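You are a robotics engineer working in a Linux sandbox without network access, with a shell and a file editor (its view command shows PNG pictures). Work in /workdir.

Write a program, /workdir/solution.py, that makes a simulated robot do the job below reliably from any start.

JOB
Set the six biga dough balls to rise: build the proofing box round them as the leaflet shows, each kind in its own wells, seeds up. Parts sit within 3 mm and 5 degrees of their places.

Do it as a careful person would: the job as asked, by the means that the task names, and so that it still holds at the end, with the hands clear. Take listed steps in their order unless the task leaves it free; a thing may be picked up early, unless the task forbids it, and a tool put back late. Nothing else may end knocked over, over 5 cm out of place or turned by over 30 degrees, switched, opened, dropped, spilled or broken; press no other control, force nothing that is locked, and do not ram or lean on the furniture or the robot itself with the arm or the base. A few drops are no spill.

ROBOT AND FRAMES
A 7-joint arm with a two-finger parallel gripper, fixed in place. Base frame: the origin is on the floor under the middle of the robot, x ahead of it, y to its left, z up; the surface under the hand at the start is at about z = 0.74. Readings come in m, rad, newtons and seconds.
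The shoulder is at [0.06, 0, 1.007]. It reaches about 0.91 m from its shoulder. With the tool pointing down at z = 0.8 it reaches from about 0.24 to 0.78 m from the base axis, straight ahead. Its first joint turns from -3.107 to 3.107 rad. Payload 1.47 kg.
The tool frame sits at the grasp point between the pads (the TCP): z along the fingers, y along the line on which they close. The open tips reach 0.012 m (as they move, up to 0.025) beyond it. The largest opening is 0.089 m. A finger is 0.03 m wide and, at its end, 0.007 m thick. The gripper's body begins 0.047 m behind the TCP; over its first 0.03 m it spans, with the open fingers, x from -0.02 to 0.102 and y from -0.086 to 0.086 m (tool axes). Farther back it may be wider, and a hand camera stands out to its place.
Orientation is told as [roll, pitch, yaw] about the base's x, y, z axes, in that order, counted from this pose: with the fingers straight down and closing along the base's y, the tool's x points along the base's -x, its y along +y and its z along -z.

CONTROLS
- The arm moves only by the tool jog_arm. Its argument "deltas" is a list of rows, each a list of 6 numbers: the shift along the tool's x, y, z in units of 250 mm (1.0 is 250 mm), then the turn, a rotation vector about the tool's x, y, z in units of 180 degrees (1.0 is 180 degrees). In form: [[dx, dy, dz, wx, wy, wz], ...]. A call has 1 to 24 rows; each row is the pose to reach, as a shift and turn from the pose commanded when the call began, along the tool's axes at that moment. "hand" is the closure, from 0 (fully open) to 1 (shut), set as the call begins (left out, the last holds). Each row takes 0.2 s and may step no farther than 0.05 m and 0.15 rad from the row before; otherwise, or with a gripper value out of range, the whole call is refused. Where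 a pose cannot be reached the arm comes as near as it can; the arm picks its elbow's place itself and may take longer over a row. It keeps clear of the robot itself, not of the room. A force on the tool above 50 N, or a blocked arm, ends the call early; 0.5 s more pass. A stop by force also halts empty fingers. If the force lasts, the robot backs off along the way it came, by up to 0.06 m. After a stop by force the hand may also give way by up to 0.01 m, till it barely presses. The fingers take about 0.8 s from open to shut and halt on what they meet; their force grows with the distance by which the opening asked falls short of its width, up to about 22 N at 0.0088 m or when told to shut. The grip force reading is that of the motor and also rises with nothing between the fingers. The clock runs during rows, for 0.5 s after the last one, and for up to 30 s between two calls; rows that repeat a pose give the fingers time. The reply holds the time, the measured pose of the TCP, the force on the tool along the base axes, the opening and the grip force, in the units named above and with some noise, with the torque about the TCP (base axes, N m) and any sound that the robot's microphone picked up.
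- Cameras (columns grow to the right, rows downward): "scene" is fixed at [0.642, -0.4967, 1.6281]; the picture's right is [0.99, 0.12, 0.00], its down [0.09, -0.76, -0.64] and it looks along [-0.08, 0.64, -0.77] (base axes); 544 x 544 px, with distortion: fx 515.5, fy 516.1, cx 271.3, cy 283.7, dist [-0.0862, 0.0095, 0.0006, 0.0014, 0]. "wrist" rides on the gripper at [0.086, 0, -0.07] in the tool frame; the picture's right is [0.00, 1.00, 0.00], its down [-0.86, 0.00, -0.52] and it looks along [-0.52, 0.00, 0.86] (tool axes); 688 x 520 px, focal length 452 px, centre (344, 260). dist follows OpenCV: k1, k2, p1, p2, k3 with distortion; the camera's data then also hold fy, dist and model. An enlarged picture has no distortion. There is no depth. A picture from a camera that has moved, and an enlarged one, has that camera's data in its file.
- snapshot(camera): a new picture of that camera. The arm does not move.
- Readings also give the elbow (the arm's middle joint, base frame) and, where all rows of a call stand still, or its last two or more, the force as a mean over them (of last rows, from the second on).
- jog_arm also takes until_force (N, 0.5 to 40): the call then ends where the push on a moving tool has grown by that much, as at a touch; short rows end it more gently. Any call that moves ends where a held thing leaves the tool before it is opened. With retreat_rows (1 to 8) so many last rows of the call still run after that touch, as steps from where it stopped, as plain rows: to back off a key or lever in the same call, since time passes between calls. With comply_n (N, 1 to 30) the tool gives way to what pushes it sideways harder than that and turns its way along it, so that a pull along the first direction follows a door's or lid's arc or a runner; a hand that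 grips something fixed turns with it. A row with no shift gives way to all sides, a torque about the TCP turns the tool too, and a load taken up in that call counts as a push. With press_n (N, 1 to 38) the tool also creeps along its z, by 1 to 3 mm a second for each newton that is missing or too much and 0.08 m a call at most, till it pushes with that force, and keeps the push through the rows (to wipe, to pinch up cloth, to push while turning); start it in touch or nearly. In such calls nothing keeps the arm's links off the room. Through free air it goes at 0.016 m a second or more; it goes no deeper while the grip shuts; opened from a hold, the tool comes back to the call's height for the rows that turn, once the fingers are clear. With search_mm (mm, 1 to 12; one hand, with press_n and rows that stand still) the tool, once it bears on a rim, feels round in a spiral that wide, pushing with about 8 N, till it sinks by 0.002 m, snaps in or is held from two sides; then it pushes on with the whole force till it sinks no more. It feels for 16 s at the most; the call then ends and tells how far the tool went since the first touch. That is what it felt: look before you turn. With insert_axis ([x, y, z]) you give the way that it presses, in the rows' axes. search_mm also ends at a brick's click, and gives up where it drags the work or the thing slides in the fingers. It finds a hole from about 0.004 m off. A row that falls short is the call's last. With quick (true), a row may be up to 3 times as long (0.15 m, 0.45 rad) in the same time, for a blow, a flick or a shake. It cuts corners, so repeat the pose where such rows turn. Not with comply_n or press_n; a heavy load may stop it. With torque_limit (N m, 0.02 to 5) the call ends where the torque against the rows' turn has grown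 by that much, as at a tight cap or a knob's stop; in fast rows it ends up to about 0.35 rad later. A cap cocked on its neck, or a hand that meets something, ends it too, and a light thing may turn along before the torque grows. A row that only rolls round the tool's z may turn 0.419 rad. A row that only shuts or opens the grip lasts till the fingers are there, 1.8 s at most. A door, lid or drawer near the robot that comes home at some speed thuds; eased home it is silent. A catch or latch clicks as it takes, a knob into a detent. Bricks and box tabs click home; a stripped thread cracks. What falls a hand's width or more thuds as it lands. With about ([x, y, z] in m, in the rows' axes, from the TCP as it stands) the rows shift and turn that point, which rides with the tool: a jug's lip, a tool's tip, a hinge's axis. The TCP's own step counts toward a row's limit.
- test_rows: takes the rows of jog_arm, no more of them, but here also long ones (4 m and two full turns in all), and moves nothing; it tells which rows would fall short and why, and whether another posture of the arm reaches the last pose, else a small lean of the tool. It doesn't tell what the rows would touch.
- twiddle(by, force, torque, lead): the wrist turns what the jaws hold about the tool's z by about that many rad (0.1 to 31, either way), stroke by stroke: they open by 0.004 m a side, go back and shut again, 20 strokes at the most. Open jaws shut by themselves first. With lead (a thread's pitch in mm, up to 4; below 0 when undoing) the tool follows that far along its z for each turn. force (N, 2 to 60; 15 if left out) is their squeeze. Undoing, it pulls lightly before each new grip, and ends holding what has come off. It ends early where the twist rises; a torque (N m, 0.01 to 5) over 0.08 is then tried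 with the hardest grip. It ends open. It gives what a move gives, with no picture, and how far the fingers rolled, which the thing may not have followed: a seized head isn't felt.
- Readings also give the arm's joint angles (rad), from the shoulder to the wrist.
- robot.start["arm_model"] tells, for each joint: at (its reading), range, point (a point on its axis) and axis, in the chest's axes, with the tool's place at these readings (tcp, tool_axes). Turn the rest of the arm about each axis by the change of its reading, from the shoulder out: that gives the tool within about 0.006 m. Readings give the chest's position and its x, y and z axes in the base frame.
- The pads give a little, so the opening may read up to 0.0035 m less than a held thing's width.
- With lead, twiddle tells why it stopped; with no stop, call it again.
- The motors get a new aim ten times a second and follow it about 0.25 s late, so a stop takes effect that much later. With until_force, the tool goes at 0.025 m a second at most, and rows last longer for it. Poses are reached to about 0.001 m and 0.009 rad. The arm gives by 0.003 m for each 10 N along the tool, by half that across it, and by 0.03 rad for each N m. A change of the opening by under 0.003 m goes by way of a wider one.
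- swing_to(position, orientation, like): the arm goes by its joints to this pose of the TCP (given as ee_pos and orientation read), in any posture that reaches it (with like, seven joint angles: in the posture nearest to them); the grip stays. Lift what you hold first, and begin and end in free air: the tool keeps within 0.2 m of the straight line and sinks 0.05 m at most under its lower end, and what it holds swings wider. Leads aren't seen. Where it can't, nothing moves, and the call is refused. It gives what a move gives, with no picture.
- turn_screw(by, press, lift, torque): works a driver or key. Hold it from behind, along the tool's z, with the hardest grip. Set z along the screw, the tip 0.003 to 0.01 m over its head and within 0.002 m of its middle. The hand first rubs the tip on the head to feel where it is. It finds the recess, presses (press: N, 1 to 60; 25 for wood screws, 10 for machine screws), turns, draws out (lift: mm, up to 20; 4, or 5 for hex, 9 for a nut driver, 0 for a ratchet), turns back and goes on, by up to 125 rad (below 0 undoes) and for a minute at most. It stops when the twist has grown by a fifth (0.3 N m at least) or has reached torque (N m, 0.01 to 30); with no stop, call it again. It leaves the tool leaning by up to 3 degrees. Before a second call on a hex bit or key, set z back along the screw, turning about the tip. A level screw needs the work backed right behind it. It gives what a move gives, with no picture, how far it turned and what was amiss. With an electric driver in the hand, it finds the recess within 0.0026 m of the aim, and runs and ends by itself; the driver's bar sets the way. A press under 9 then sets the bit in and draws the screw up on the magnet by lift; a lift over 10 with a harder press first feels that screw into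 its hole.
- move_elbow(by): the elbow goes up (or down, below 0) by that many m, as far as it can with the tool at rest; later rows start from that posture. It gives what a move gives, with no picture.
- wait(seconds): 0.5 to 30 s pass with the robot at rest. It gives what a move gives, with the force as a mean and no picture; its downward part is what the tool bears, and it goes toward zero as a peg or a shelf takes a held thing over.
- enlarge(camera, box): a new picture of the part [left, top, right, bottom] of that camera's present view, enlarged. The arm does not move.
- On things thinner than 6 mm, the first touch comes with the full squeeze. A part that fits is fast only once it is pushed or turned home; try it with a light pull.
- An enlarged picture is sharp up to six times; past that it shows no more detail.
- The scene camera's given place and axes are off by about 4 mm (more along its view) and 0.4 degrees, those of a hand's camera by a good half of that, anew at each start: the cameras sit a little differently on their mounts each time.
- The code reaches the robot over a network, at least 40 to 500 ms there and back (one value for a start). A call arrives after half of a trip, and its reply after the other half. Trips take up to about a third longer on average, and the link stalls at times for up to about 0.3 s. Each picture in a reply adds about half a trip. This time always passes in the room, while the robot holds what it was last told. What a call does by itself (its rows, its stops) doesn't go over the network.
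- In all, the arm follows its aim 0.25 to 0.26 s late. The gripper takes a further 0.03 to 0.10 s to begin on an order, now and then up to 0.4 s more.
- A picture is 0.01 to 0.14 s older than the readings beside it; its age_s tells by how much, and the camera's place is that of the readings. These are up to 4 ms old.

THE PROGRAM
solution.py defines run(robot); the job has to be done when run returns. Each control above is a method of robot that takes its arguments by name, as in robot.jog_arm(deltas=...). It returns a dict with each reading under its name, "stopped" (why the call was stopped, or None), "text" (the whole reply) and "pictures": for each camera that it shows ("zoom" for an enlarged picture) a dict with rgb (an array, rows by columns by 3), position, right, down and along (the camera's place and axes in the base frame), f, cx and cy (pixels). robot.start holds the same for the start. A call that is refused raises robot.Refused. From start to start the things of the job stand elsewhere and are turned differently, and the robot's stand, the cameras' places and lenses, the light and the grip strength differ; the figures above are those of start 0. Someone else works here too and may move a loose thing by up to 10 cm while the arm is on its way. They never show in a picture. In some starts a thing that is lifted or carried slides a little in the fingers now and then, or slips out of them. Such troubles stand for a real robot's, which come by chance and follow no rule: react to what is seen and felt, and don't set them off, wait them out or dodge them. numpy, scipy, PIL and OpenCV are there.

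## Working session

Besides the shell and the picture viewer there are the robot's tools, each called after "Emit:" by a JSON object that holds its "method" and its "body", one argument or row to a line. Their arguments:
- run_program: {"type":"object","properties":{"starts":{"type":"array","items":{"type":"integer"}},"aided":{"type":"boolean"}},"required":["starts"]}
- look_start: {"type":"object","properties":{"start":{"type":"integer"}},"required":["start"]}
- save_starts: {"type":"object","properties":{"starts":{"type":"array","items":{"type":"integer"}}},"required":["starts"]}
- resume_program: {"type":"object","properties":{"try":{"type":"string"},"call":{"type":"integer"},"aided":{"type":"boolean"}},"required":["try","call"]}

Start 0 reads:
clock: 0.0
ee_pos: [0.4416, 0.3005, 0.9914]
orientation: [0.0, 0.0, 0.0]
force: [0.0, 0.0, -0.5]
moment: [-0.05, 0.01, 0.0]
finger_gap: 0.0888
gripper_force: 0.0
joint angles: [0.586, 0.038, 0.082, 1.927, -0.003, 1.178, -2.471]
elbow: [0.1134, 0.0389, 1.2977]
chest position: [-0.0001, -0.0, 1.0071]
chest axes: [[1.0, 0.0, 0.0], [0.0, 1.0, 0.0], [0.0, 0.0, 1.0]]
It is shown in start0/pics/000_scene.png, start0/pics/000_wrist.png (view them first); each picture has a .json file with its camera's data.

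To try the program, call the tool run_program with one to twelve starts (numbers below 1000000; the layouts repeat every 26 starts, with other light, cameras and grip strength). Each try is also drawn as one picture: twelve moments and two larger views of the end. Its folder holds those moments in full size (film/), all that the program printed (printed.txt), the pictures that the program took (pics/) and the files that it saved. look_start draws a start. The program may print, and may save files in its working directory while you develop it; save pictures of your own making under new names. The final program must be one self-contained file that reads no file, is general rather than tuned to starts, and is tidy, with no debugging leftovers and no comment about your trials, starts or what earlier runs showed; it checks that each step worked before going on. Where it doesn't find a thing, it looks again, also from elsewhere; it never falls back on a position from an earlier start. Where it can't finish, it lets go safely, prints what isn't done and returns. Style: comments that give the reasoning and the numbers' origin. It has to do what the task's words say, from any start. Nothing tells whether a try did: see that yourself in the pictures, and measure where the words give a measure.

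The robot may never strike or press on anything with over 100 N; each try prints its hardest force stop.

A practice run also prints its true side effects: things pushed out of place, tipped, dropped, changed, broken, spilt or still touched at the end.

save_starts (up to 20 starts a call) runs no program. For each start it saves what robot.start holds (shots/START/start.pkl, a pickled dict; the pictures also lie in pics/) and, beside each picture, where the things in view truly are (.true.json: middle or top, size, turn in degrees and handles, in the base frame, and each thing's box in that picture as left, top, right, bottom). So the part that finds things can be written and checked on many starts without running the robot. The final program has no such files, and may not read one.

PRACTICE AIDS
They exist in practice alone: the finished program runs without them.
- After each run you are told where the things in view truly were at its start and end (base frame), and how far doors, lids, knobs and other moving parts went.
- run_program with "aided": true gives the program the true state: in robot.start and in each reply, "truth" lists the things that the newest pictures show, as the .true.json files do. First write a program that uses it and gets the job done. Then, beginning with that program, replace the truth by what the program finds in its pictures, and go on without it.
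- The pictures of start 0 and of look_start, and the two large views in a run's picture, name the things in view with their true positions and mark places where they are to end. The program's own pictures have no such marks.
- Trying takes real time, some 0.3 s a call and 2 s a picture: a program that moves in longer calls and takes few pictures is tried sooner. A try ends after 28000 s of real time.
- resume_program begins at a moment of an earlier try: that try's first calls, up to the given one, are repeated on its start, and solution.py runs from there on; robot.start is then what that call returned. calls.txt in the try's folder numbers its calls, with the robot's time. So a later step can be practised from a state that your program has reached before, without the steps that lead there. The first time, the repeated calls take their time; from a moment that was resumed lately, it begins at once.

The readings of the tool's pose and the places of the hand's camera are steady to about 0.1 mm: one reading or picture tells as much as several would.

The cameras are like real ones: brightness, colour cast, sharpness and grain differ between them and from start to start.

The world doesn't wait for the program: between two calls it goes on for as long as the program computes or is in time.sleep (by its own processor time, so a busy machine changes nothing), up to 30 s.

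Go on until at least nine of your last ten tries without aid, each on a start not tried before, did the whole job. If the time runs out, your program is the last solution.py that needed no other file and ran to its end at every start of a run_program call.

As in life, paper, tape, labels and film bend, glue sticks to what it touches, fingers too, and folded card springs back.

```bash
cd /workdir; ls -laR . | head -50; cat start0/pics/*.json; nproc; free -g; python3 -c "import cv2, numpy, scipy; print(cv2.__version__, numpy.__version__, scipy.__version__)"
```

```text
.:
total 16
drwxr-xr-x  4 agent agent 4096 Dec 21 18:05 .
drwxr-xr-x 22 root  root  4096 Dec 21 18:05 ..
drwxr-xr-x  2 agent agent 4096 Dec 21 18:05 pics
drwxr-xr-x  3 agent agent 4096 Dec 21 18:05 start0

./pics:
total 8
drwxr-xr-x 2 agent agent 4096 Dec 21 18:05 .
drwxr-xr-x 4 agent agent 4096 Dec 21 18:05 ..

./start0:
total 12
drwxr-xr-x 3 agent agent 4096 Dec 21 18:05 .
drwxr-xr-x 4 agent agent 4096 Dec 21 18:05 ..
drwxr-xr-x 2 agent agent 4096 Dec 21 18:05 pics

./start0/pics:
total 920
drwxr-xr-x 2 agent agent   4096 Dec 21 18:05 .
drwxr-xr-x 3 agent agent   4096 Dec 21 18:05 ..
-rw-r--r-- 1 agent agent    275 Jan  1  1970 000_scene.json
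-rw-r--r-- 1 agent agent 429233 Jan  1  1970 000_scene.png
-rw-r--r-- 1 agent agent    196 Jan  1  1970 000_wrist.json
-rw-r--r-- 1 agent agent 491861 Jan  1  1970 000_wrist.png
{"position": [0.642, -0.4967, 1.6281], "right": [0.9931, 0.1177, 0.0], "down": [0.0902, -0.7611, -0.6423], "along": [-0.0756, 0.6378, -0.7665], "f": 515.5, "cx": 271.3, "cy": 283.7, "fy": 516.1, "dist": [-0.0862, 0.0095, 0.0006, 0.0014, 0], "model": "radial", "age_s": 0.026}{"position": [0.3563, 0.3003, 1.0621], "right": [0.0016, 1.0, 0.0005], "down": [0.8562, -0.0016, 0.5166], "along": [0.5166, -0.0005, -0.8562], "f": 451.7, "cx": 344.0, "cy": 260.0, "age_s": 0.044}2
               total        used        free      shared  buff/cache   available
Mem:               3           0           3           0           0           3
Swap:              0           0           0
4.12.0 2.3.5 1.16.1
```

View /workdir/start0/pics/000_scene.png

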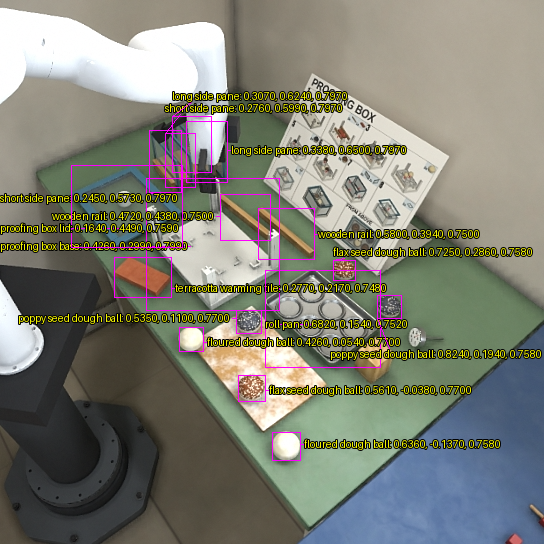

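View /workdir/start0/pics/000_wrist.png

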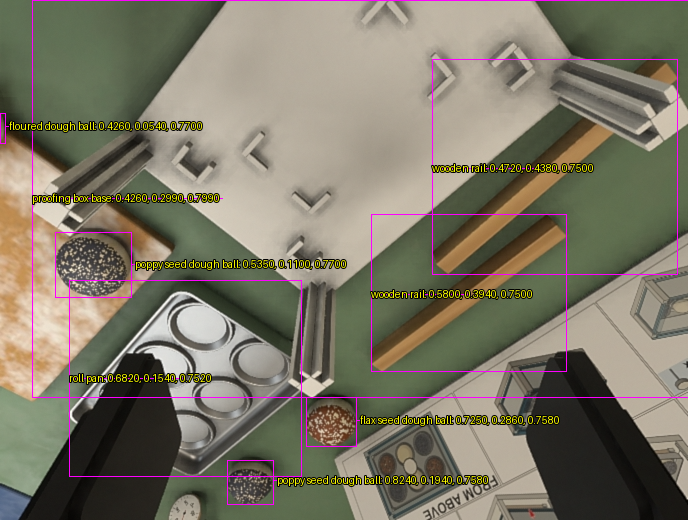

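Emit:
{"method": "save_starts", "body": {
  "starts": [0,1,2,3,4,5,6,7,8,9,10,11,12]
}}

```text
shots/0: start.pkl, pics/000_scene.true.json, pics/000_wrist.true.json
shots/1: start.pkl, pics/000_scene.true.json, pics/000_wrist.true.json
shots/2: start.pkl, pics/000_scene.true.json, pics/000_wrist.true.json
shots/3: start.pkl, pics/000_scene.true.json, pics/000_wrist.true.json
shots/4: start.pkl, pics/000_scene.true.json, pics/000_wrist.true.json
shots/5: start.pkl, pics/000_scene.true.json, pics/000_wrist.true.json
shots/6: start.pkl, pics/000_scene.true.json, pics/000_wrist.true.json
shots/7: start.pkl, pics/000_scene.true.json, pics/000_wrist.true.json
shots/8: start.pkl, pics/000_scene.true.json, pics/000_wrist.true.json
shots/9: start.pkl, pics/000_scene.true.json, pics/000_wrist.true.json
shots/10: start.pkl, pics/000_scene.true.json, pics/000_wrist.true.json
shots/11: start.pkl, pics/000_scene.true.json, pics/000_wrist.true.json
shots/12: start.pkl, pics/000_scene.true.json, pics/000_wrist.true.json
```

Emit:
{"method": "save_starts", "body": {
  "starts": [13,14,15,16,17,18,19,20,21,22,23,24,25]
}}

```text
shots/13: start.pkl, pics/000_scene.true.json, pics/000_wrist.true.json
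shots/14: start.pkl, pics/000_scene.true.json, pics/000_wrist.true.json
shots/15: start.pkl, pics/000_scene.true.json, pics/000_wrist.true.json
shots/16: start.pkl, pics/000_scene.true.json, pics/000_wrist.true.json
shots/17: start.pkl, pics/000_scene.true.json, pics/000_wrist.true.json
shots/18: start.pkl, pics/000_scene.true.json, pics/000_wrist.true.json
shots/19: start.pkl, pics/000_scene.true.json, pics/000_wrist.true.json
shots/20: start.pkl, pics/000_scene.true.json, pics/000_wrist.true.json
shots/21: start.pkl, pics/000_scene.true.json, pics/000_wrist.true.json
shots/22: start.pkl, pics/000_scene.true.json, pics/000_wrist.true.json
shots/23: start.pkl, pics/000_scene.true.json, pics/000_wrist.true.json
shots/24: start.pkl, pics/000_scene.true.json, pics/000_wrist.true.json
shots/25: start.pkl, pics/000_scene.true.json, pics/000_wrist.true.json
```

```bash
cd /workdir; ls -R shots/0; cat shots/0/pics/000_scene.true.json; echo; python3 -c "
import pickle
d=pickle.load(open('shots/0/start.pkl','rb'))
for k,v in d.items():
    if k=='pictures':
        for c,p in v.items(): print(c,{a:(b if a!='rgb' else b.shape) for a,b in p.items()})
    else: print(k,v)
"
```

```text
shots/0:
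pics
start.pkl

shots/0/pics:
000_scene.json
000_scene.png
000_scene.true.json
000_wrist.json
000_wrist.png
000_wrist.true.json
{"time_s": 0.0, "things": [{"name": "proofing box base", "centre": [0.426, 0.299, 0.799], "size": [0.246, 0.186, 0.118], "yaw": -45.0, "tilt": 0, "foot_top_z": [0.74, 0.858], "box": [146, 178, 279, 310]}, {"name": "terracotta warming tile", "centre": [0.277, 0.217, 0.748], "size": [0.12, 0.054, 0.017], "yaw": 157.0, "tilt": 0, "foot_top_z": [0.74, 0.757], "box": [114, 257, 171, 297]}, {"name": "roll pan", "centre": [0.682, 0.154, 0.752], "size": [0.204, 0.144, 0.024], "yaw": -42.0, "tilt": 0, "foot_top_z": [0.74, 0.764], "box": [265, 270, 380, 367]}, {"name": "wooden rail", "centre": [0.472, 0.438, 0.75], "size": [0.192, 0.014, 0.02], "yaw": 139.0, "tilt": 0, "foot_top_z": [0.74, 0.76], "box": [220, 194, 270, 240]}, {"name": "wooden rail", "centre": [0.58, 0.394, 0.75], "size": [0.192, 0.014, 0.02], "yaw": -44.0, "tilt": 0, "foot_top_z": [0.74, 0.76], "box": [258, 208, 314, 259]}, {"name": "floured dough ball", "centre": [0.426, 0.054, 0.77], "size": [0.048, 0.048, 0.036], "yaw": -169.0, "tilt": 0, "foot_top_z": [0.752, 0.788], "box": [179, 327, 203, 351]}, {"name": "floured dough ball", "centre": [0.636, -0.137, 0.758], "size": [0.048, 0.048, 0.036], "yaw": 97.0, "tilt": 0, "foot_top_z": [0.74, 0.776], "box": [272, 432, 300, 460]}, {"name": "poppy seed dough ball", "centre": [0.824, 0.194, 0.758], "size": [0.048, 0.048, 0.036], "yaw": 147.0, "tilt": 0, "foot_top_z": [0.74, 0.776], "box": [377, 295, 401, 318]}, {"name": "poppy seed dough ball", "centre": [0.535, 0.11, 0.77], "size": [0.048, 0.048, 0.036], "yaw": -45.0, "tilt": 0, "foot_top_z": [0.752, 0.788], "box": [236, 310, 261, 333]}, {"name": "flax seed dough ball", "centre": [0.561, -0.038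, 0.77], "size": [0.048, 0.048, 0.036], "yaw": -15.0, "tilt": 0, "foot_top_z": [0.752, 0.788], "box": [238, 375, 265, 401]}, {"name": "flax seed dough ball", "centre": [0.725, 0.286, 0.758], "size": [0.048, 0.048, 0.036], "yaw": 23.0, "tilt": 0, "foot_top_z": [0.74, 0.776], "box": [333, 260, 355, 280]}, {"name": "short side pane", "centre": [0.245, 0.573, 0.797], "size": [0.157, 0.005, 0.098], "yaw": -50.0, "tilt": 1, "foot_top_z": [0.748, 0.846], "box": [149, 130, 181, 192]}, {"name": "short side pane", "centre": [0.276, 0.599, 0.797], "size": [0.157, 0.005, 0.098], "yaw": -50.0, "tilt": 1, "foot_top_z": [0.748, 0.846], "box": [165, 133, 195, 187]}, {"name": "long side pane", "centre": [0.307, 0.624, 0.797], "size": [0.217, 0.005, 0.098], "yaw": -50.0, "tilt": 1, "foot_top_z": [0.748, 0.846], "box": [172, 116, 211, 172]}, {"name": "long side pane", "centre": [0.338, 0.65, 0.797], "size": [0.217, 0.005, 0.098], "yaw": -50.0, "tilt": 1, "foot_top_z": [0.748, 0.846], "box": [186, 121, 227, 182]}, {"name": "proofing box lid", "centre": [0.164, 0.449, 0.759], "size": [0.246, 0.186, 0.037], "yaw": -44.0, "tilt": 0, "foot_top_z": [0.74, 0.777], "box": [71, 165, 182, 247]}]}
stopped None
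text clock: 0.0
ee_pos: [0.4416, 0.3005, 0.9914]
orientation: [0.0, 0.0, 0.0]
force: [0.0, 0.0, -0.5]
moment: [-0.05, 0.01, 0.0]
finger_gap: 0.0888
gripper_force: 0.0
joint angles: [0.586, 0.038, 0.082, 1.927, -0.003, 1.178, -2.471]
elbow: [0.1134, 0.0389, 1.2977]
chest position: [-0.0001, -0.0, 1.0071]
chest axes: [[1.0, 0.0, 0.0], [0.0, 1.0, 0.0], [0.0, 0.0, 1.0]]
clock 0.0
ee_pos [0.4416, 0.3005, 0.9914]
orientation [0.0, 0.0, 0.0]
force [0.0, 0.0, -0.5]
moment [-0.05, 0.01, 0.0]
finger_gap 0.0888
gripper_force 0.0
joint angles [0.586, 0.038, 0.082, 1.927, -0.003, 1.178, -2.471]
elbow [0.1134, 0.0389, 1.2977]
chest position [-0.0001, -0.0, 1.0071]
chest axes [[1.0, 0.0, 0.0], [0.0, 1.0, 0.0], [0.0, 0.0, 1.0]]
scene {'position': array([ 0.642 , -0.4967,  1.6281]), 'right': array([0.9931, 0.1177, 0.    ]), 'down': array([ 0.0902, -0.7611, -0.6423]), 'along': array([-0.0756,  0.6378, -0.7665]), 'f': 515.5, 'cx': 271.3, 'cy': 283.7, 'fy': 516.1, 'dist': array([-0.0862,  0.0095,  0.0006,  0.0014,  0.    ]), 'model': 'radial', 'age_s': 0.026, 'rgb': (544, 544, 3)}
wrist {'position': array([0.3563, 0.3003, 1.0621]), 'right': array([1.6e-03, 1.0e+00, 5.0e-04]), 'down': array([ 0.8562, -0.0016,  0.5166]), 'along': array([ 5.166e-01, -5.000e-04, -8.562e-01]), 'f': 451.7, 'cx': 344.0, 'cy': 260.0, 'age_s': 0.044, 'rgb': (520, 688, 3)}
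arm_model {'at': [0.58626, 0.03787, 0.08221, 1.92632, -0.00349, 1.1774, -2.47174], 'range': [[-3.05433, 3.05433], [-2.02458, 2.05949], [-3.05433, 3.05433], [-0.05236, 3.15905], [-3.05433, 3.05433], [-1.65806, 3.10669], [-3.05433, 3.05433]], 'point': [[0.06, 0.0, 0.0], [0.06, 0.0, 0.0], [0.0692, 0.0061, 0.2928], [0.1104, 0.0387, 0.2908], [0.3819, 0.2533, 0.2311], [0.3819, 0.2533, 0.2311], [0.4415, 0.3004, 0.1341]], 'axis': [[0.0, 0.0, 1.0], [-0.5532, 0.833, 0.0], [0.0316, 0.021, 0.9993], [-0.6197, 0.7848, 0.0031], [0.7242, 0.5733, -0.3833], [-0.6208, 0.784, -0.0001], [0.0, 0.0, -1.0]], 'slides': [False, False, False, False, False, False, False], 'tcp': [0.4415, 0.3004, -0.0157], 'tool_axes': [[-1.0, 0.0001, 0.0], [0.0001, 1.0, 0.0], [0.0, 0.0, -1.0]]}
```

```bash
cd /workdir; mkdir -p v; python3 -c "
import pickle,numpy as np
from PIL import Image, ImageDraw
for g in range(3):
    W=Image.new('RGB',(544*3,544*3))
    for i in range(9):
        s=g*9+i
        if s>25: break
        d=pickle.load(open(f'shots/{s}/start.pkl','rb'))
        im=Image.fromarray(d['pictures']['scene']['rgb']); print(s,im.size,d['ee_pos'],d['orientation'],d['chest position'],d['pictures']['scene']['position'],d['pictures']['scene']['f'],d['pictures']['wrist']['f'],d['pictures']['wrist']['rgb'].shape, d['pictures']['wrist'].get('dist'))
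        im=im.resize((544,544))
        ImageDraw.Draw(im).text((5,5),str(s),fill='red')
        W.paste(im,((i%3)*544,(i//3)*544))
    W.save(f'v/m{g}.png')
"
```

```text
0 (544, 544) [0.4416, 0.3005, 0.9914] [0.0, 0.0, 0.0] [-0.0001, -0.0, 1.0071] [ 0.642  -0.4967  1.6281] 515.5 451.7 (520, 688, 3) None
1 (544, 544) [0.4468, 0.0481, 1.0002] [0.0, 0.0, 0.0] [-0.0001, -0.0001, 1.0071] [ 0.1839 -0.8354  1.4843] 498.0 451.7 (520, 688, 3) None
2 (544, 544) [0.3166, 0.4082, 1.0663] [0.0, 0.0, 0.0] [-0.0001, 0.0001, 1.0071] [ 0.0212 -0.9653  1.654 ] 686.8 451.7 (520, 688, 3) None
3 (544, 544) [0.4184, 0.3318, 1.057] [0.0, 0.0, 0.0] [0.0003, 0.0002, 1.007] [ 0.0258 -0.9628  1.8381] 686.8 451.7 (520, 688, 3) None
4 (544, 544) [0.4604, -0.0492, 1.0792] [0.0, 0.0, 0.0] [0.0001, 0.0001, 1.0069] [ 0.7224 -0.8719  1.5953] 686.8 451.7 (520, 688, 3) None
5 (544, 544) [0.1814, 0.3356, 1.0382] [0.0, 0.0, 0.0] [0.0001, -0.0002, 1.007] [ 0.795  -0.5483  1.4847] 503.9 451.7 (520, 688, 3) None
6 (544, 544) [0.296, 0.3485, 1.0884] [0.0, 0.0, 0.0] [0.0, -0.0001, 1.007] [ 0.4268 -0.5323  1.643 ] 478.3 451.7 (520, 688, 3) None
7 (544, 544) [0.4449, -0.2953, 1.0043] [0.0, -0.002, 0.002] [-0.0, 0.0001, 1.007] [0.2314 0.3716 1.7312] 434.7 451.7 (520, 688, 3) None
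8 (544, 544) [0.3664, 0.1587, 1.0339] [0.0, 0.0, 0.0] [0.0002, -0.0001, 1.007] [ 0.7767 -0.8537  1.6669] 686.8 451.7 (520, 688, 3) None
9 (544, 544) [0.3805, 0.2633, 1.0635] [0.0, 0.0, 0.0] [0.0001, -0.0001, 1.007] [ 0.4659 -0.3364  1.6921] 521.4 451.7 (520, 688, 3) None
10 (544, 544) [0.4588, -0.0634, 1.0729] [0.0, 0.0, 0.002] [0.0, 0.0002, 1.0071] [ 0.264  -0.7098  1.6966] 497.6 451.7 (520, 688, 3) None
11 (544, 544) [0.4537, 0.0913, 1.0025] [0.0, 0.0, 0.0] [-0.0, -0.0, 1.0069] [ 0.8539 -0.5756  1.8054] 645.4 451.7 (520, 688, 3) None
12 (544, 544) [0.4154, 0.2039, 1.072] [0.0, 0.0, 0.0] [-0.0, 0.0001, 1.0068] [ 0.6458 -0.5828  1.4633] 541.5 451.7 (520, 688, 3) None
13 (544, 544) [0.4393, 0.3039, 1.0295] [0.0, 0.0, 0.0] [0.0001, 0.0001, 1.0071] [-0.051  -0.5223  1.5225] 469.8 451.7 (520, 688, 3) None
14 (544, 544) [0.4375, -0.1988, 1.002] [0.0, 0.0, 0.0] [0.0, 0.0, 1.0069] [-0.2512 -0.9283  2.307 ] 686.8 451.7 (520, 688, 3) None
15 (544, 544) [0.3673, -0.3848, 1.0894] [0.0, 0.0, 0.002] [0.0001, 0.0001, 1.0068] [0.2437 0.1088 1.9233] 516.1 451.7 (520, 688, 3) None
16 (544, 544) [0.3787, 0.217, 1.0792] [0.0, 0.0, 0.0] [-0.0, 0.0001, 1.0071] [ 0.6839 -0.572   1.4901] 535.5 451.7 (520, 688, 3) None
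17 (544, 544) [0.1544, 0.4195, 1.0364] [0.0, 0.0, 0.0] [0.0001, -0.0, 1.0071] [ 0.7158 -0.6234  1.835 ] 656.7 451.7 (520, 688, 3) None
18 (544, 544) [0.4718, 0.0395, 1.043] [0.0, 0.0, 0.0] [0.0, -0.0001, 1.0068] [ 0.7941 -0.8996  2.1314] 686.8 451.7 (520, 688, 3) None
19 (544, 544) [0.4787, 0.2362, 0.9941] [-0.002, 0.0, 0.0] [-0.0001, -0.0001, 1.007] [ 0.5672 -0.9109  1.5854] 587.6 451.7 (520, 688, 3) None
20 (544, 544) [0.4051, 0.2775, 1.0658] [0.0, 0.0, 0.0] [0.0002, -0.0001, 1.007] [ 0.9185 -0.5646  1.7606] 686.8 451.7 (520, 688, 3) None
21 (544, 544) [0.4325, 0.2727, 1.049] [0.0, 0.0, 0.0] [0.0001, 0.0002, 1.0071] [ 0.2465 -0.7895  1.4443] 514.7 451.7 (520, 688, 3) None
22 (544, 544) [0.4343, -0.224, 1.0397] [0.0, 0.0, 0.0] [-0.0001, 0.0, 1.0069] [0.2325 0.0588 1.9377] 454.0 451.7 (520, 688, 3) None
23 (544, 544) [0.4649, 0.1266, 1.0076] [0.0, 0.0, 0.0] [-0.0, 0.0, 1.007] [ 0.7323 -0.5361  1.8682] 677.3 451.7 (520, 688, 3) None
24 (544, 544) [0.0683, 0.3742, 1.0368] [0.0, -0.001, 0.0] [-0.0, 0.0001, 1.007] [ 0.7095 -0.5027  1.477 ] 495.4 451.7 (520, 688, 3) None
25 (544, 544) [0.0667, 0.5066, 1.0333] [0.0, 0.0, 0.0] [-0.0001, -0.0003, 1.0071] [ 0.6024 -0.4481  1.4401] 511.3 451.7 (520, 688, 3) None
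```

View /workdir/v/m0.png

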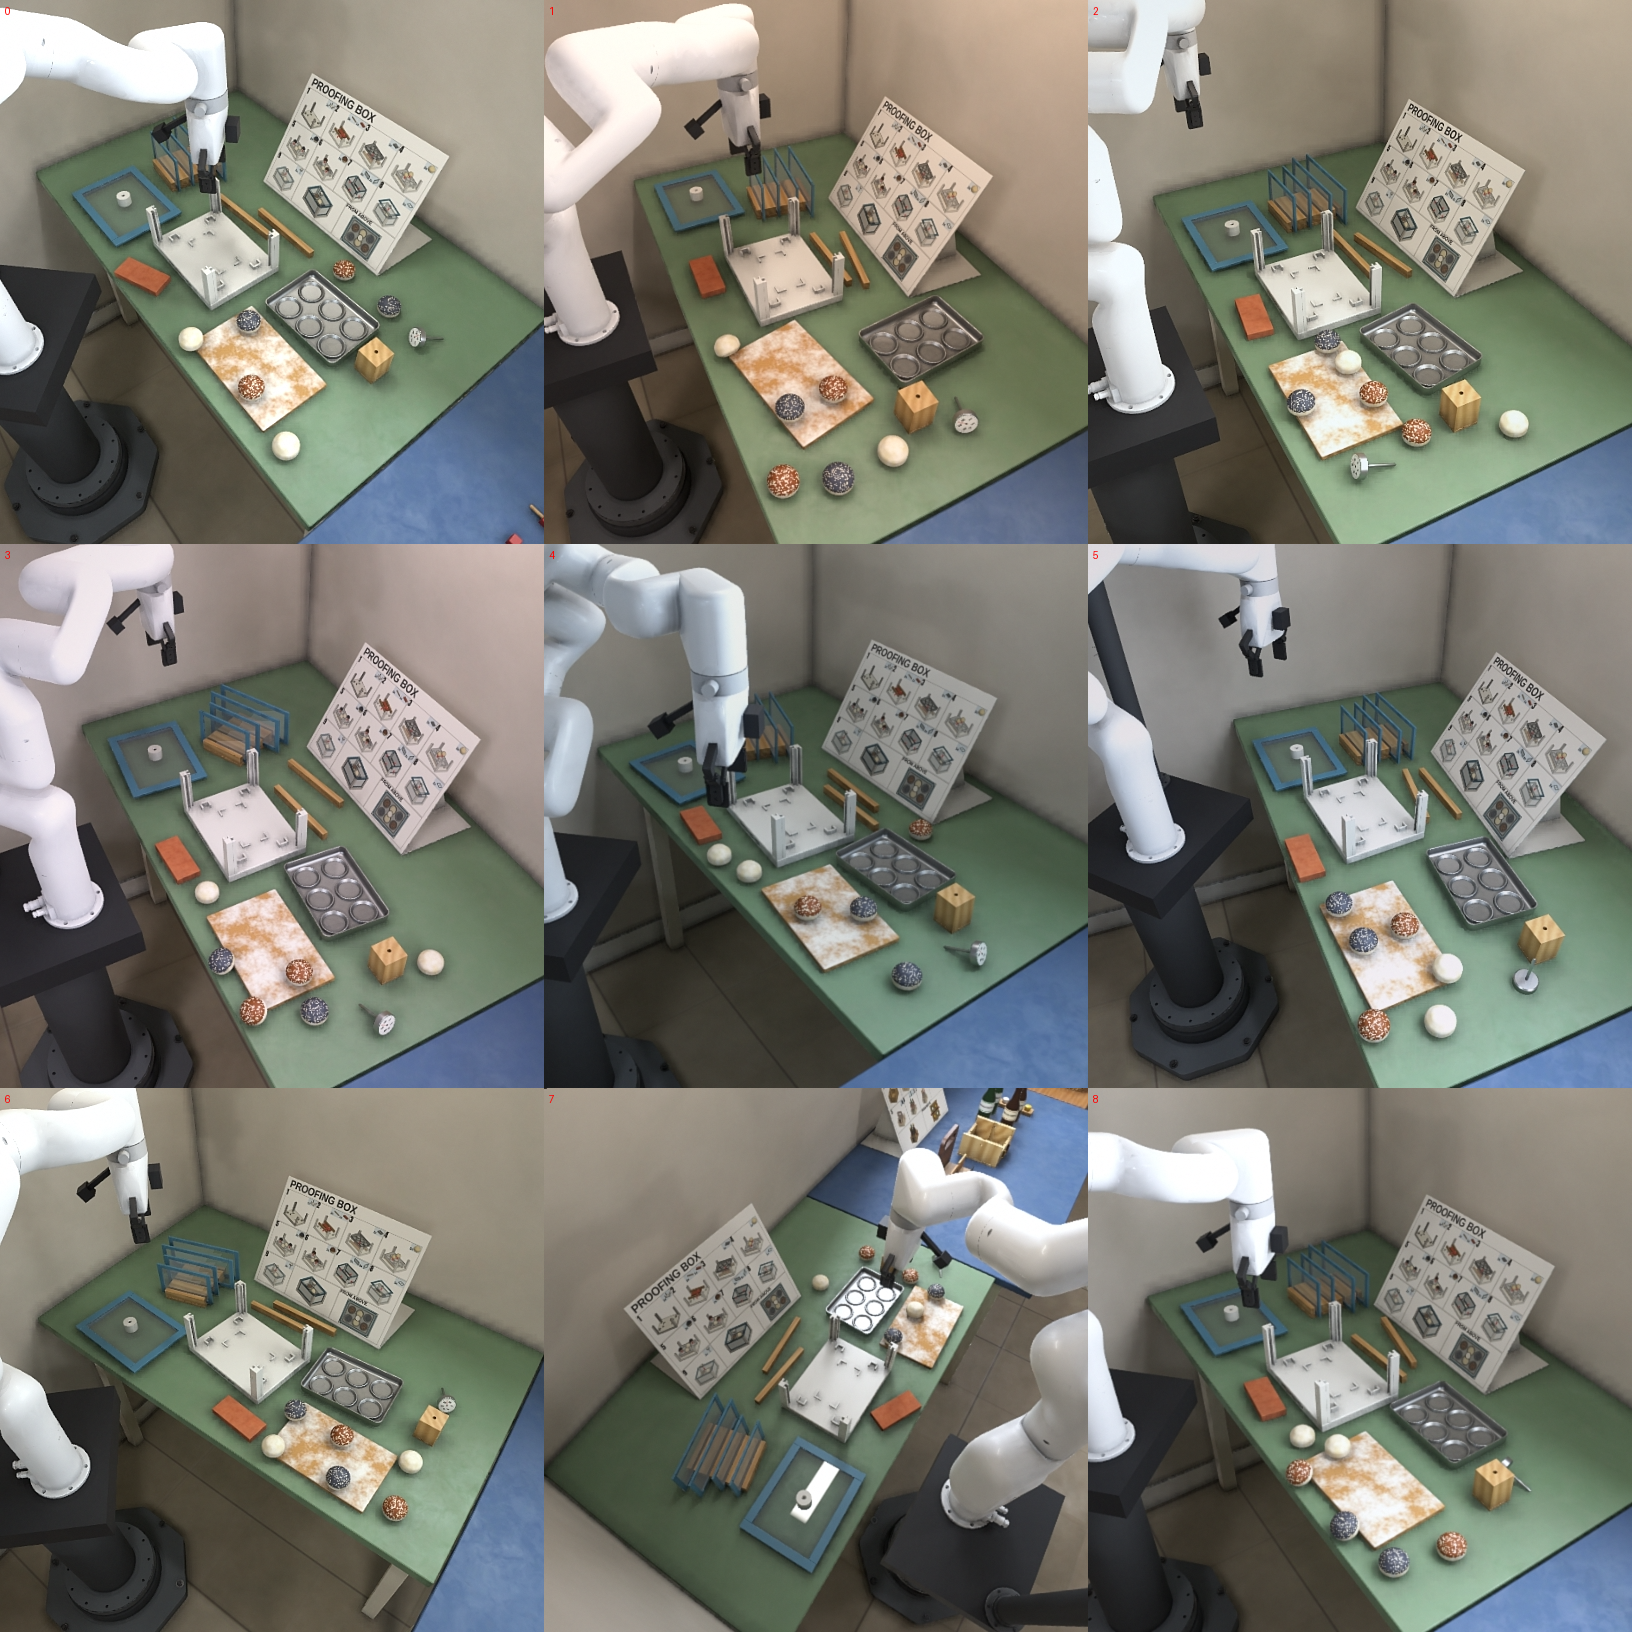

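View /workdir/v/m1.png

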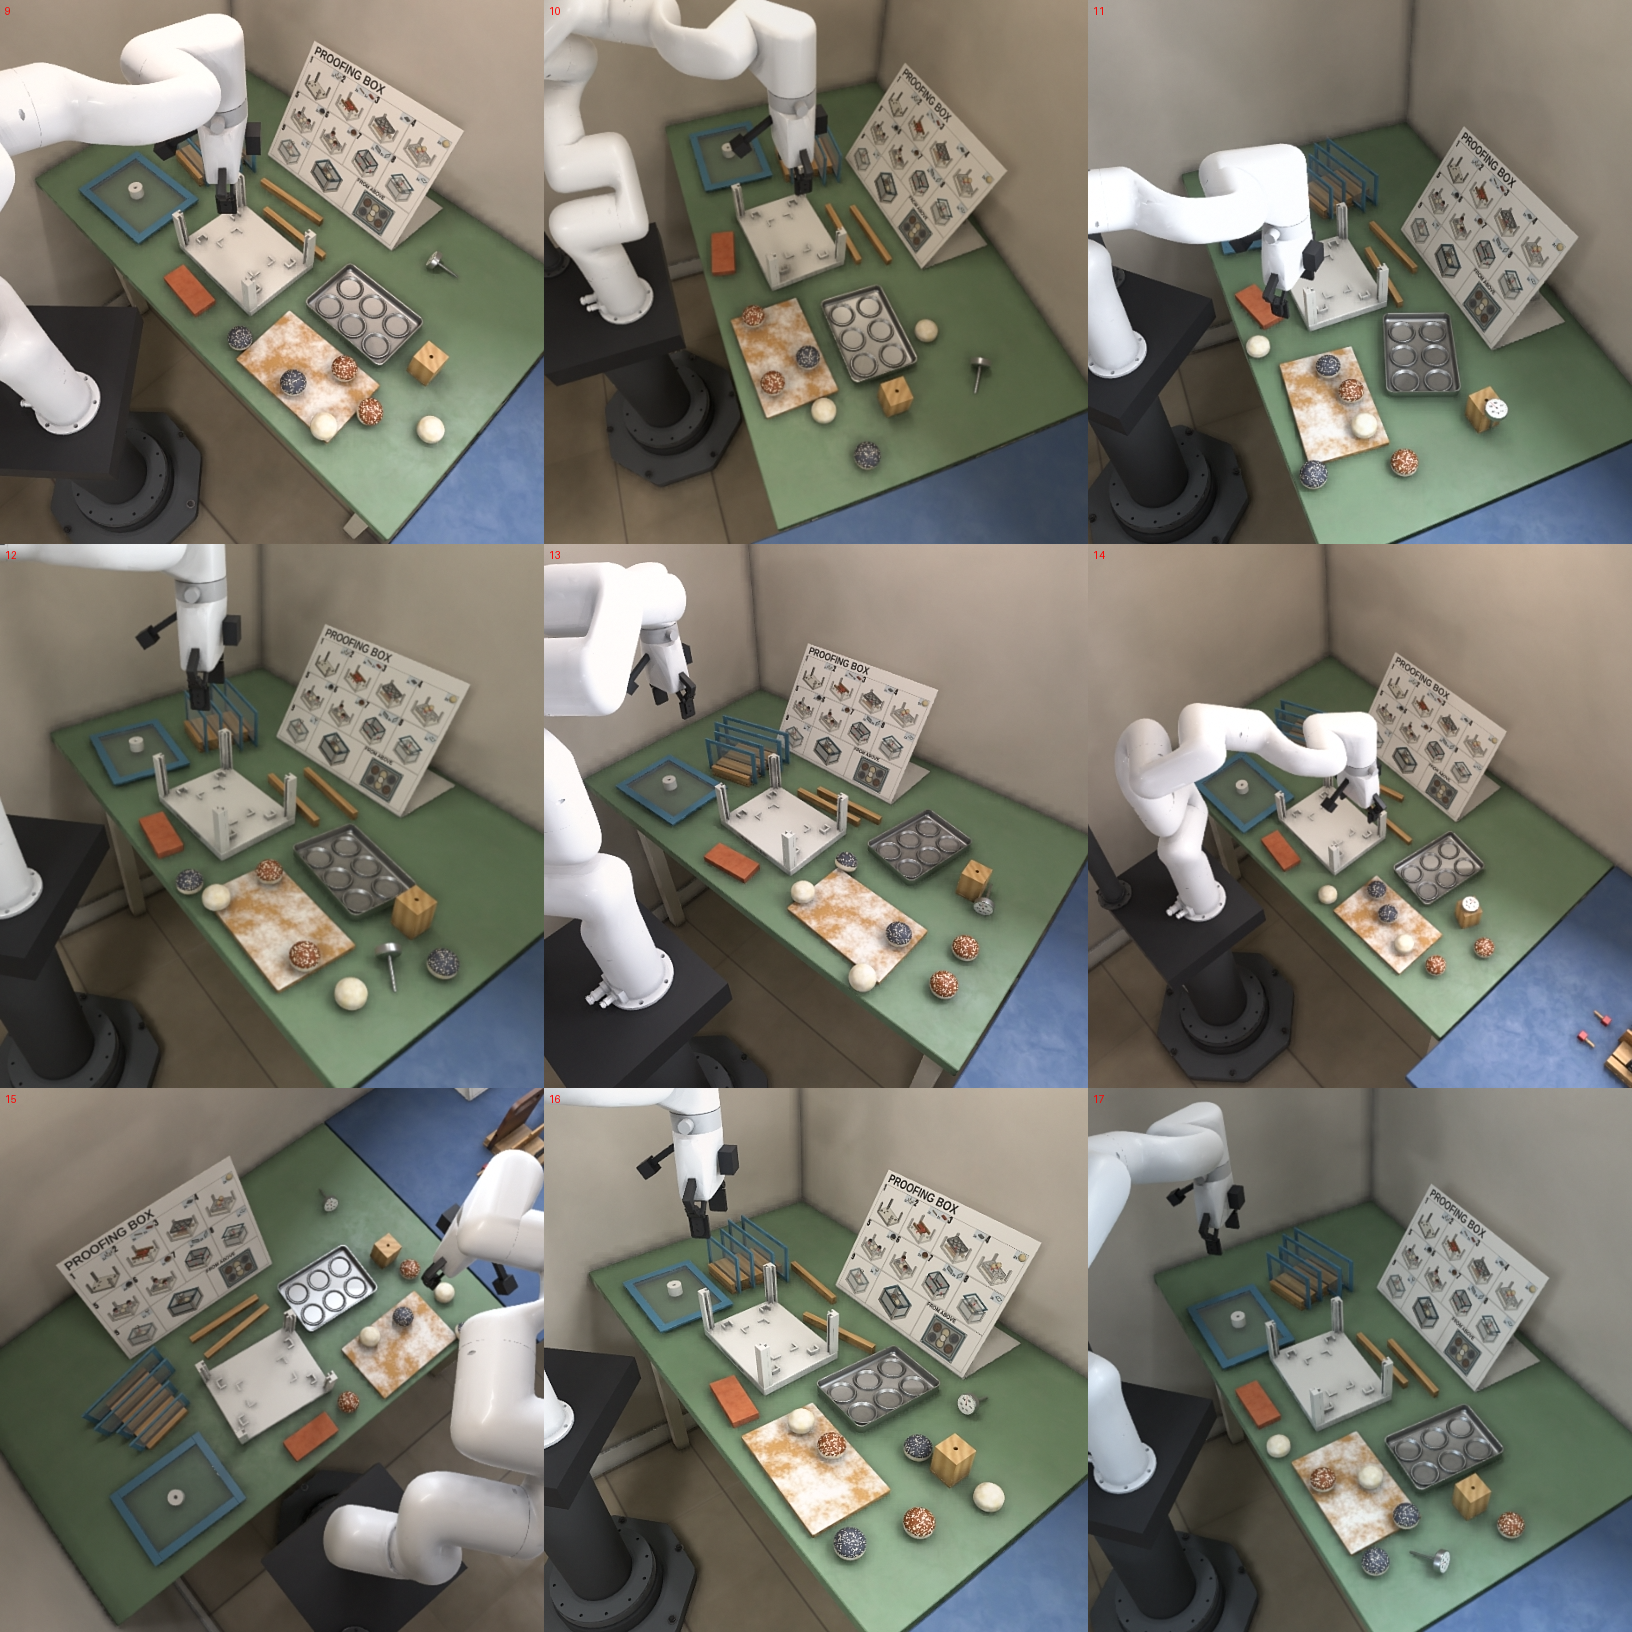

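View /workdir/v/m2.png

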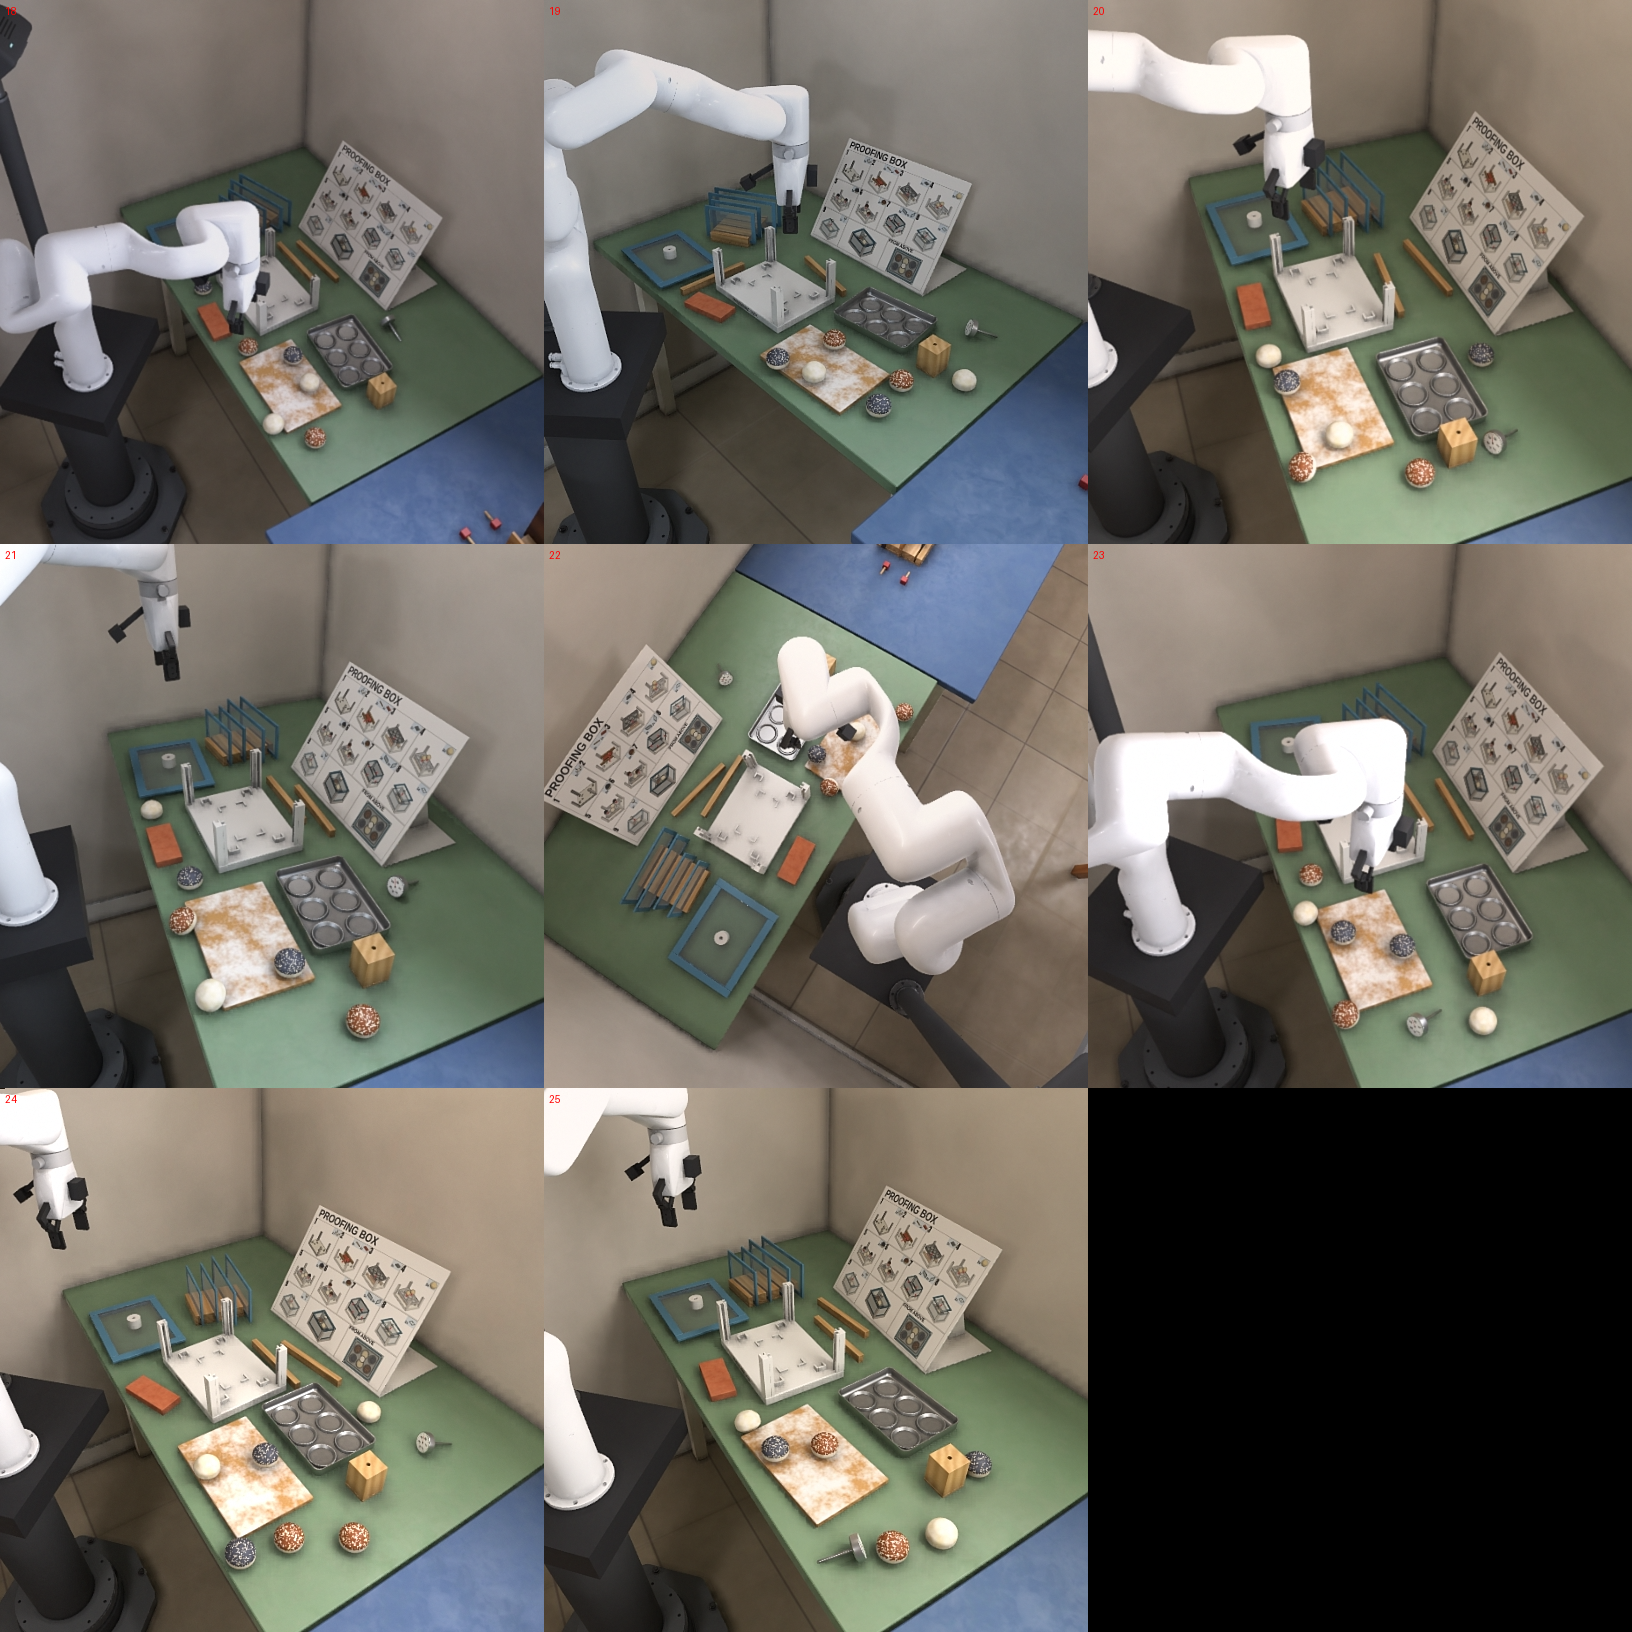

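```bash
cd /workdir; cat > solution.py <<'E'
import numpy as np
from PIL import Image
def run(robot):
    r=robot.enlarge(camera="scene", box=[255,65,455,280])
    print(r['text'])
    r=robot.enlarge(camera="scene", box=[280,70,370,160])
    r=robot.enlarge(camera="scene", box=[355,115,450,210])
    r=robot.enlarge(camera="scene", box=[260,120,360,230])
    r=robot.enlarge(camera="scene", box=[325,170,425,275])
    r=robot.enlarge(camera="scene", box=[140,170,290,320])
    print({k:(v if k!='rgb' else v.shape) for k,v in r['pictures']['zoom'].items()})
    print(robot.start.get('truth'))
E
```

```text
(no output)
```

Emit:
{"method": "run_program", "body": {
  "starts": [0]
}}

```text
start 0: the program ran to its end; ended at 2 s after 6 calls; force stops 0; side effects: none; picture: runs/003_start0/film.png
truly, at the start (base frame, m): proofing box base middle [0.426, 0.299, 0.799], turned -45.0 degrees; terracotta warming tile middle [0.277, 0.217, 0.748], turned 157.0 degrees; roll pan middle [0.682, 0.154, 0.752], turned -42.0 degrees; wooden rail middle [0.472, 0.438, 0.75], turned 139.0 degrees; wooden rail middle [0.58, 0.394, 0.75], turned -44.0 degrees; floured dough ball middle [0.426, 0.054, 0.77], turned -169.0 degrees; floured dough ball middle [0.636, -0.137, 0.758], turned 97.0 degrees; poppy seed dough ball middle [0.824, 0.194, 0.758], turned 147.0 degrees; poppy seed dough ball middle [0.535, 0.11, 0.77], turned -45.0 degrees; flax seed dough ball middle [0.561, -0.038, 0.77], turned -15.0 degrees; flax seed dough ball middle [0.725, 0.286, 0.758], turned 23.0 degrees; short side pane middle [0.245, 0.573, 0.797], turned -50.0 degrees; short side pane middle [0.276, 0.599, 0.797], turned -50.0 degrees; long side pane middle [0.307, 0.624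, 0.797], turned -50.0 degrees; long side pane middle [0.338, 0.65, 0.797], turned -50.0 degrees; proofing box lid middle [0.164, 0.449, 0.759], turned -44.0 degrees
truly, at the end (base frame, m): proofing box base middle [0.426, 0.299, 0.799], turned -45.0 degrees; terracotta warming tile middle [0.277, 0.217, 0.748], turned 157.0 degrees; roll pan middle [0.682, 0.154, 0.752], turned -42.0 degrees; wooden rail middle [0.472, 0.438, 0.75], turned 139.0 degrees; wooden rail middle [0.58, 0.394, 0.75], turned -44.0 degrees; floured dough ball middle [0.426, 0.054, 0.77], turned -169.0 degrees; floured dough ball middle [0.636, -0.137, 0.758], turned 97.0 degrees; poppy seed dough ball middle [0.824, 0.194, 0.758], turned 147.0 degrees; poppy seed dough ball middle [0.535, 0.11, 0.77], turned -45.0 degrees; flax seed dough ball middle [0.561, -0.038, 0.77], turned -15.0 degrees; flax seed dough ball middle [0.725, 0.286, 0.758], turned 23.0 degrees; short side pane middle [0.245, 0.573, 0.797], turned -50.0 degrees; short side pane middle [0.276, 0.599, 0.797], turned -50.0 degrees; long side pane middle [0.307, 0.624, 0.797], turned -50.0 degrees; long side pane middle [0.338, 0.65, 0.797], turned -50.0 degrees; proofing box lid middle [0.164, 0.449, 0.759], turned -44.0 degrees
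2.46 times; it has an f, cx and cy of its own
{'position': array([ 0.642 , -0.4967,  1.6281]), 'right': array([0.9931, 0.1177, 0.    ]), 'down': array([ 0.0902, -0.7611, -0.6423]), 'along': array([-0.0756,  0.6378, -0.7665]), 'f': 1849.5, 'cx': 476.5, 'cy': 412.6, 'age_s': 0.022, 'rgb': (544, 544, 3)}
None
```

```bash
cd /workdir; ls -R runs/003_start0; cat runs/003_start0/calls.txt; python3 -c "
from PIL import Image
import glob
fs=sorted(glob.glob('runs/003_start0/pics/*zoom*.png'))
W=Image.new('RGB',(544*3,544*2))
for i,f in enumerate(fs): W.paste(Image.open(f),((i%3)*544,(i//3)*544))
W.save('v/a.png')"
```

```text
runs/003_start0:
calls.txt
film
film.png
pics
printed.txt
solution.py

runs/003_start0/film:
00_0s.png
01_0s.png
02_0s.png
03_0s.png
04_0s.png
05_0s.png
06_2s.png
07_2s.png
08_2s.png
09_2s.png
10_2s.png
11_2s.png

runs/003_start0/pics:
000_scene.json
000_scene.png
000_wrist.json
000_wrist.png
001_zoom.json
001_zoom.png
002_zoom.json
002_zoom.png
003_zoom.json
003_zoom.png
004_zoom.json
004_zoom.png
005_zoom.json
005_zoom.png
006_zoom.json
006_zoom.png
1 0.2 s enlarge
2 0.6 s enlarge
3 1.0 s enlarge
4 1.3 s enlarge
5 1.7 s enlarge
6 2.1 s enlarge
```

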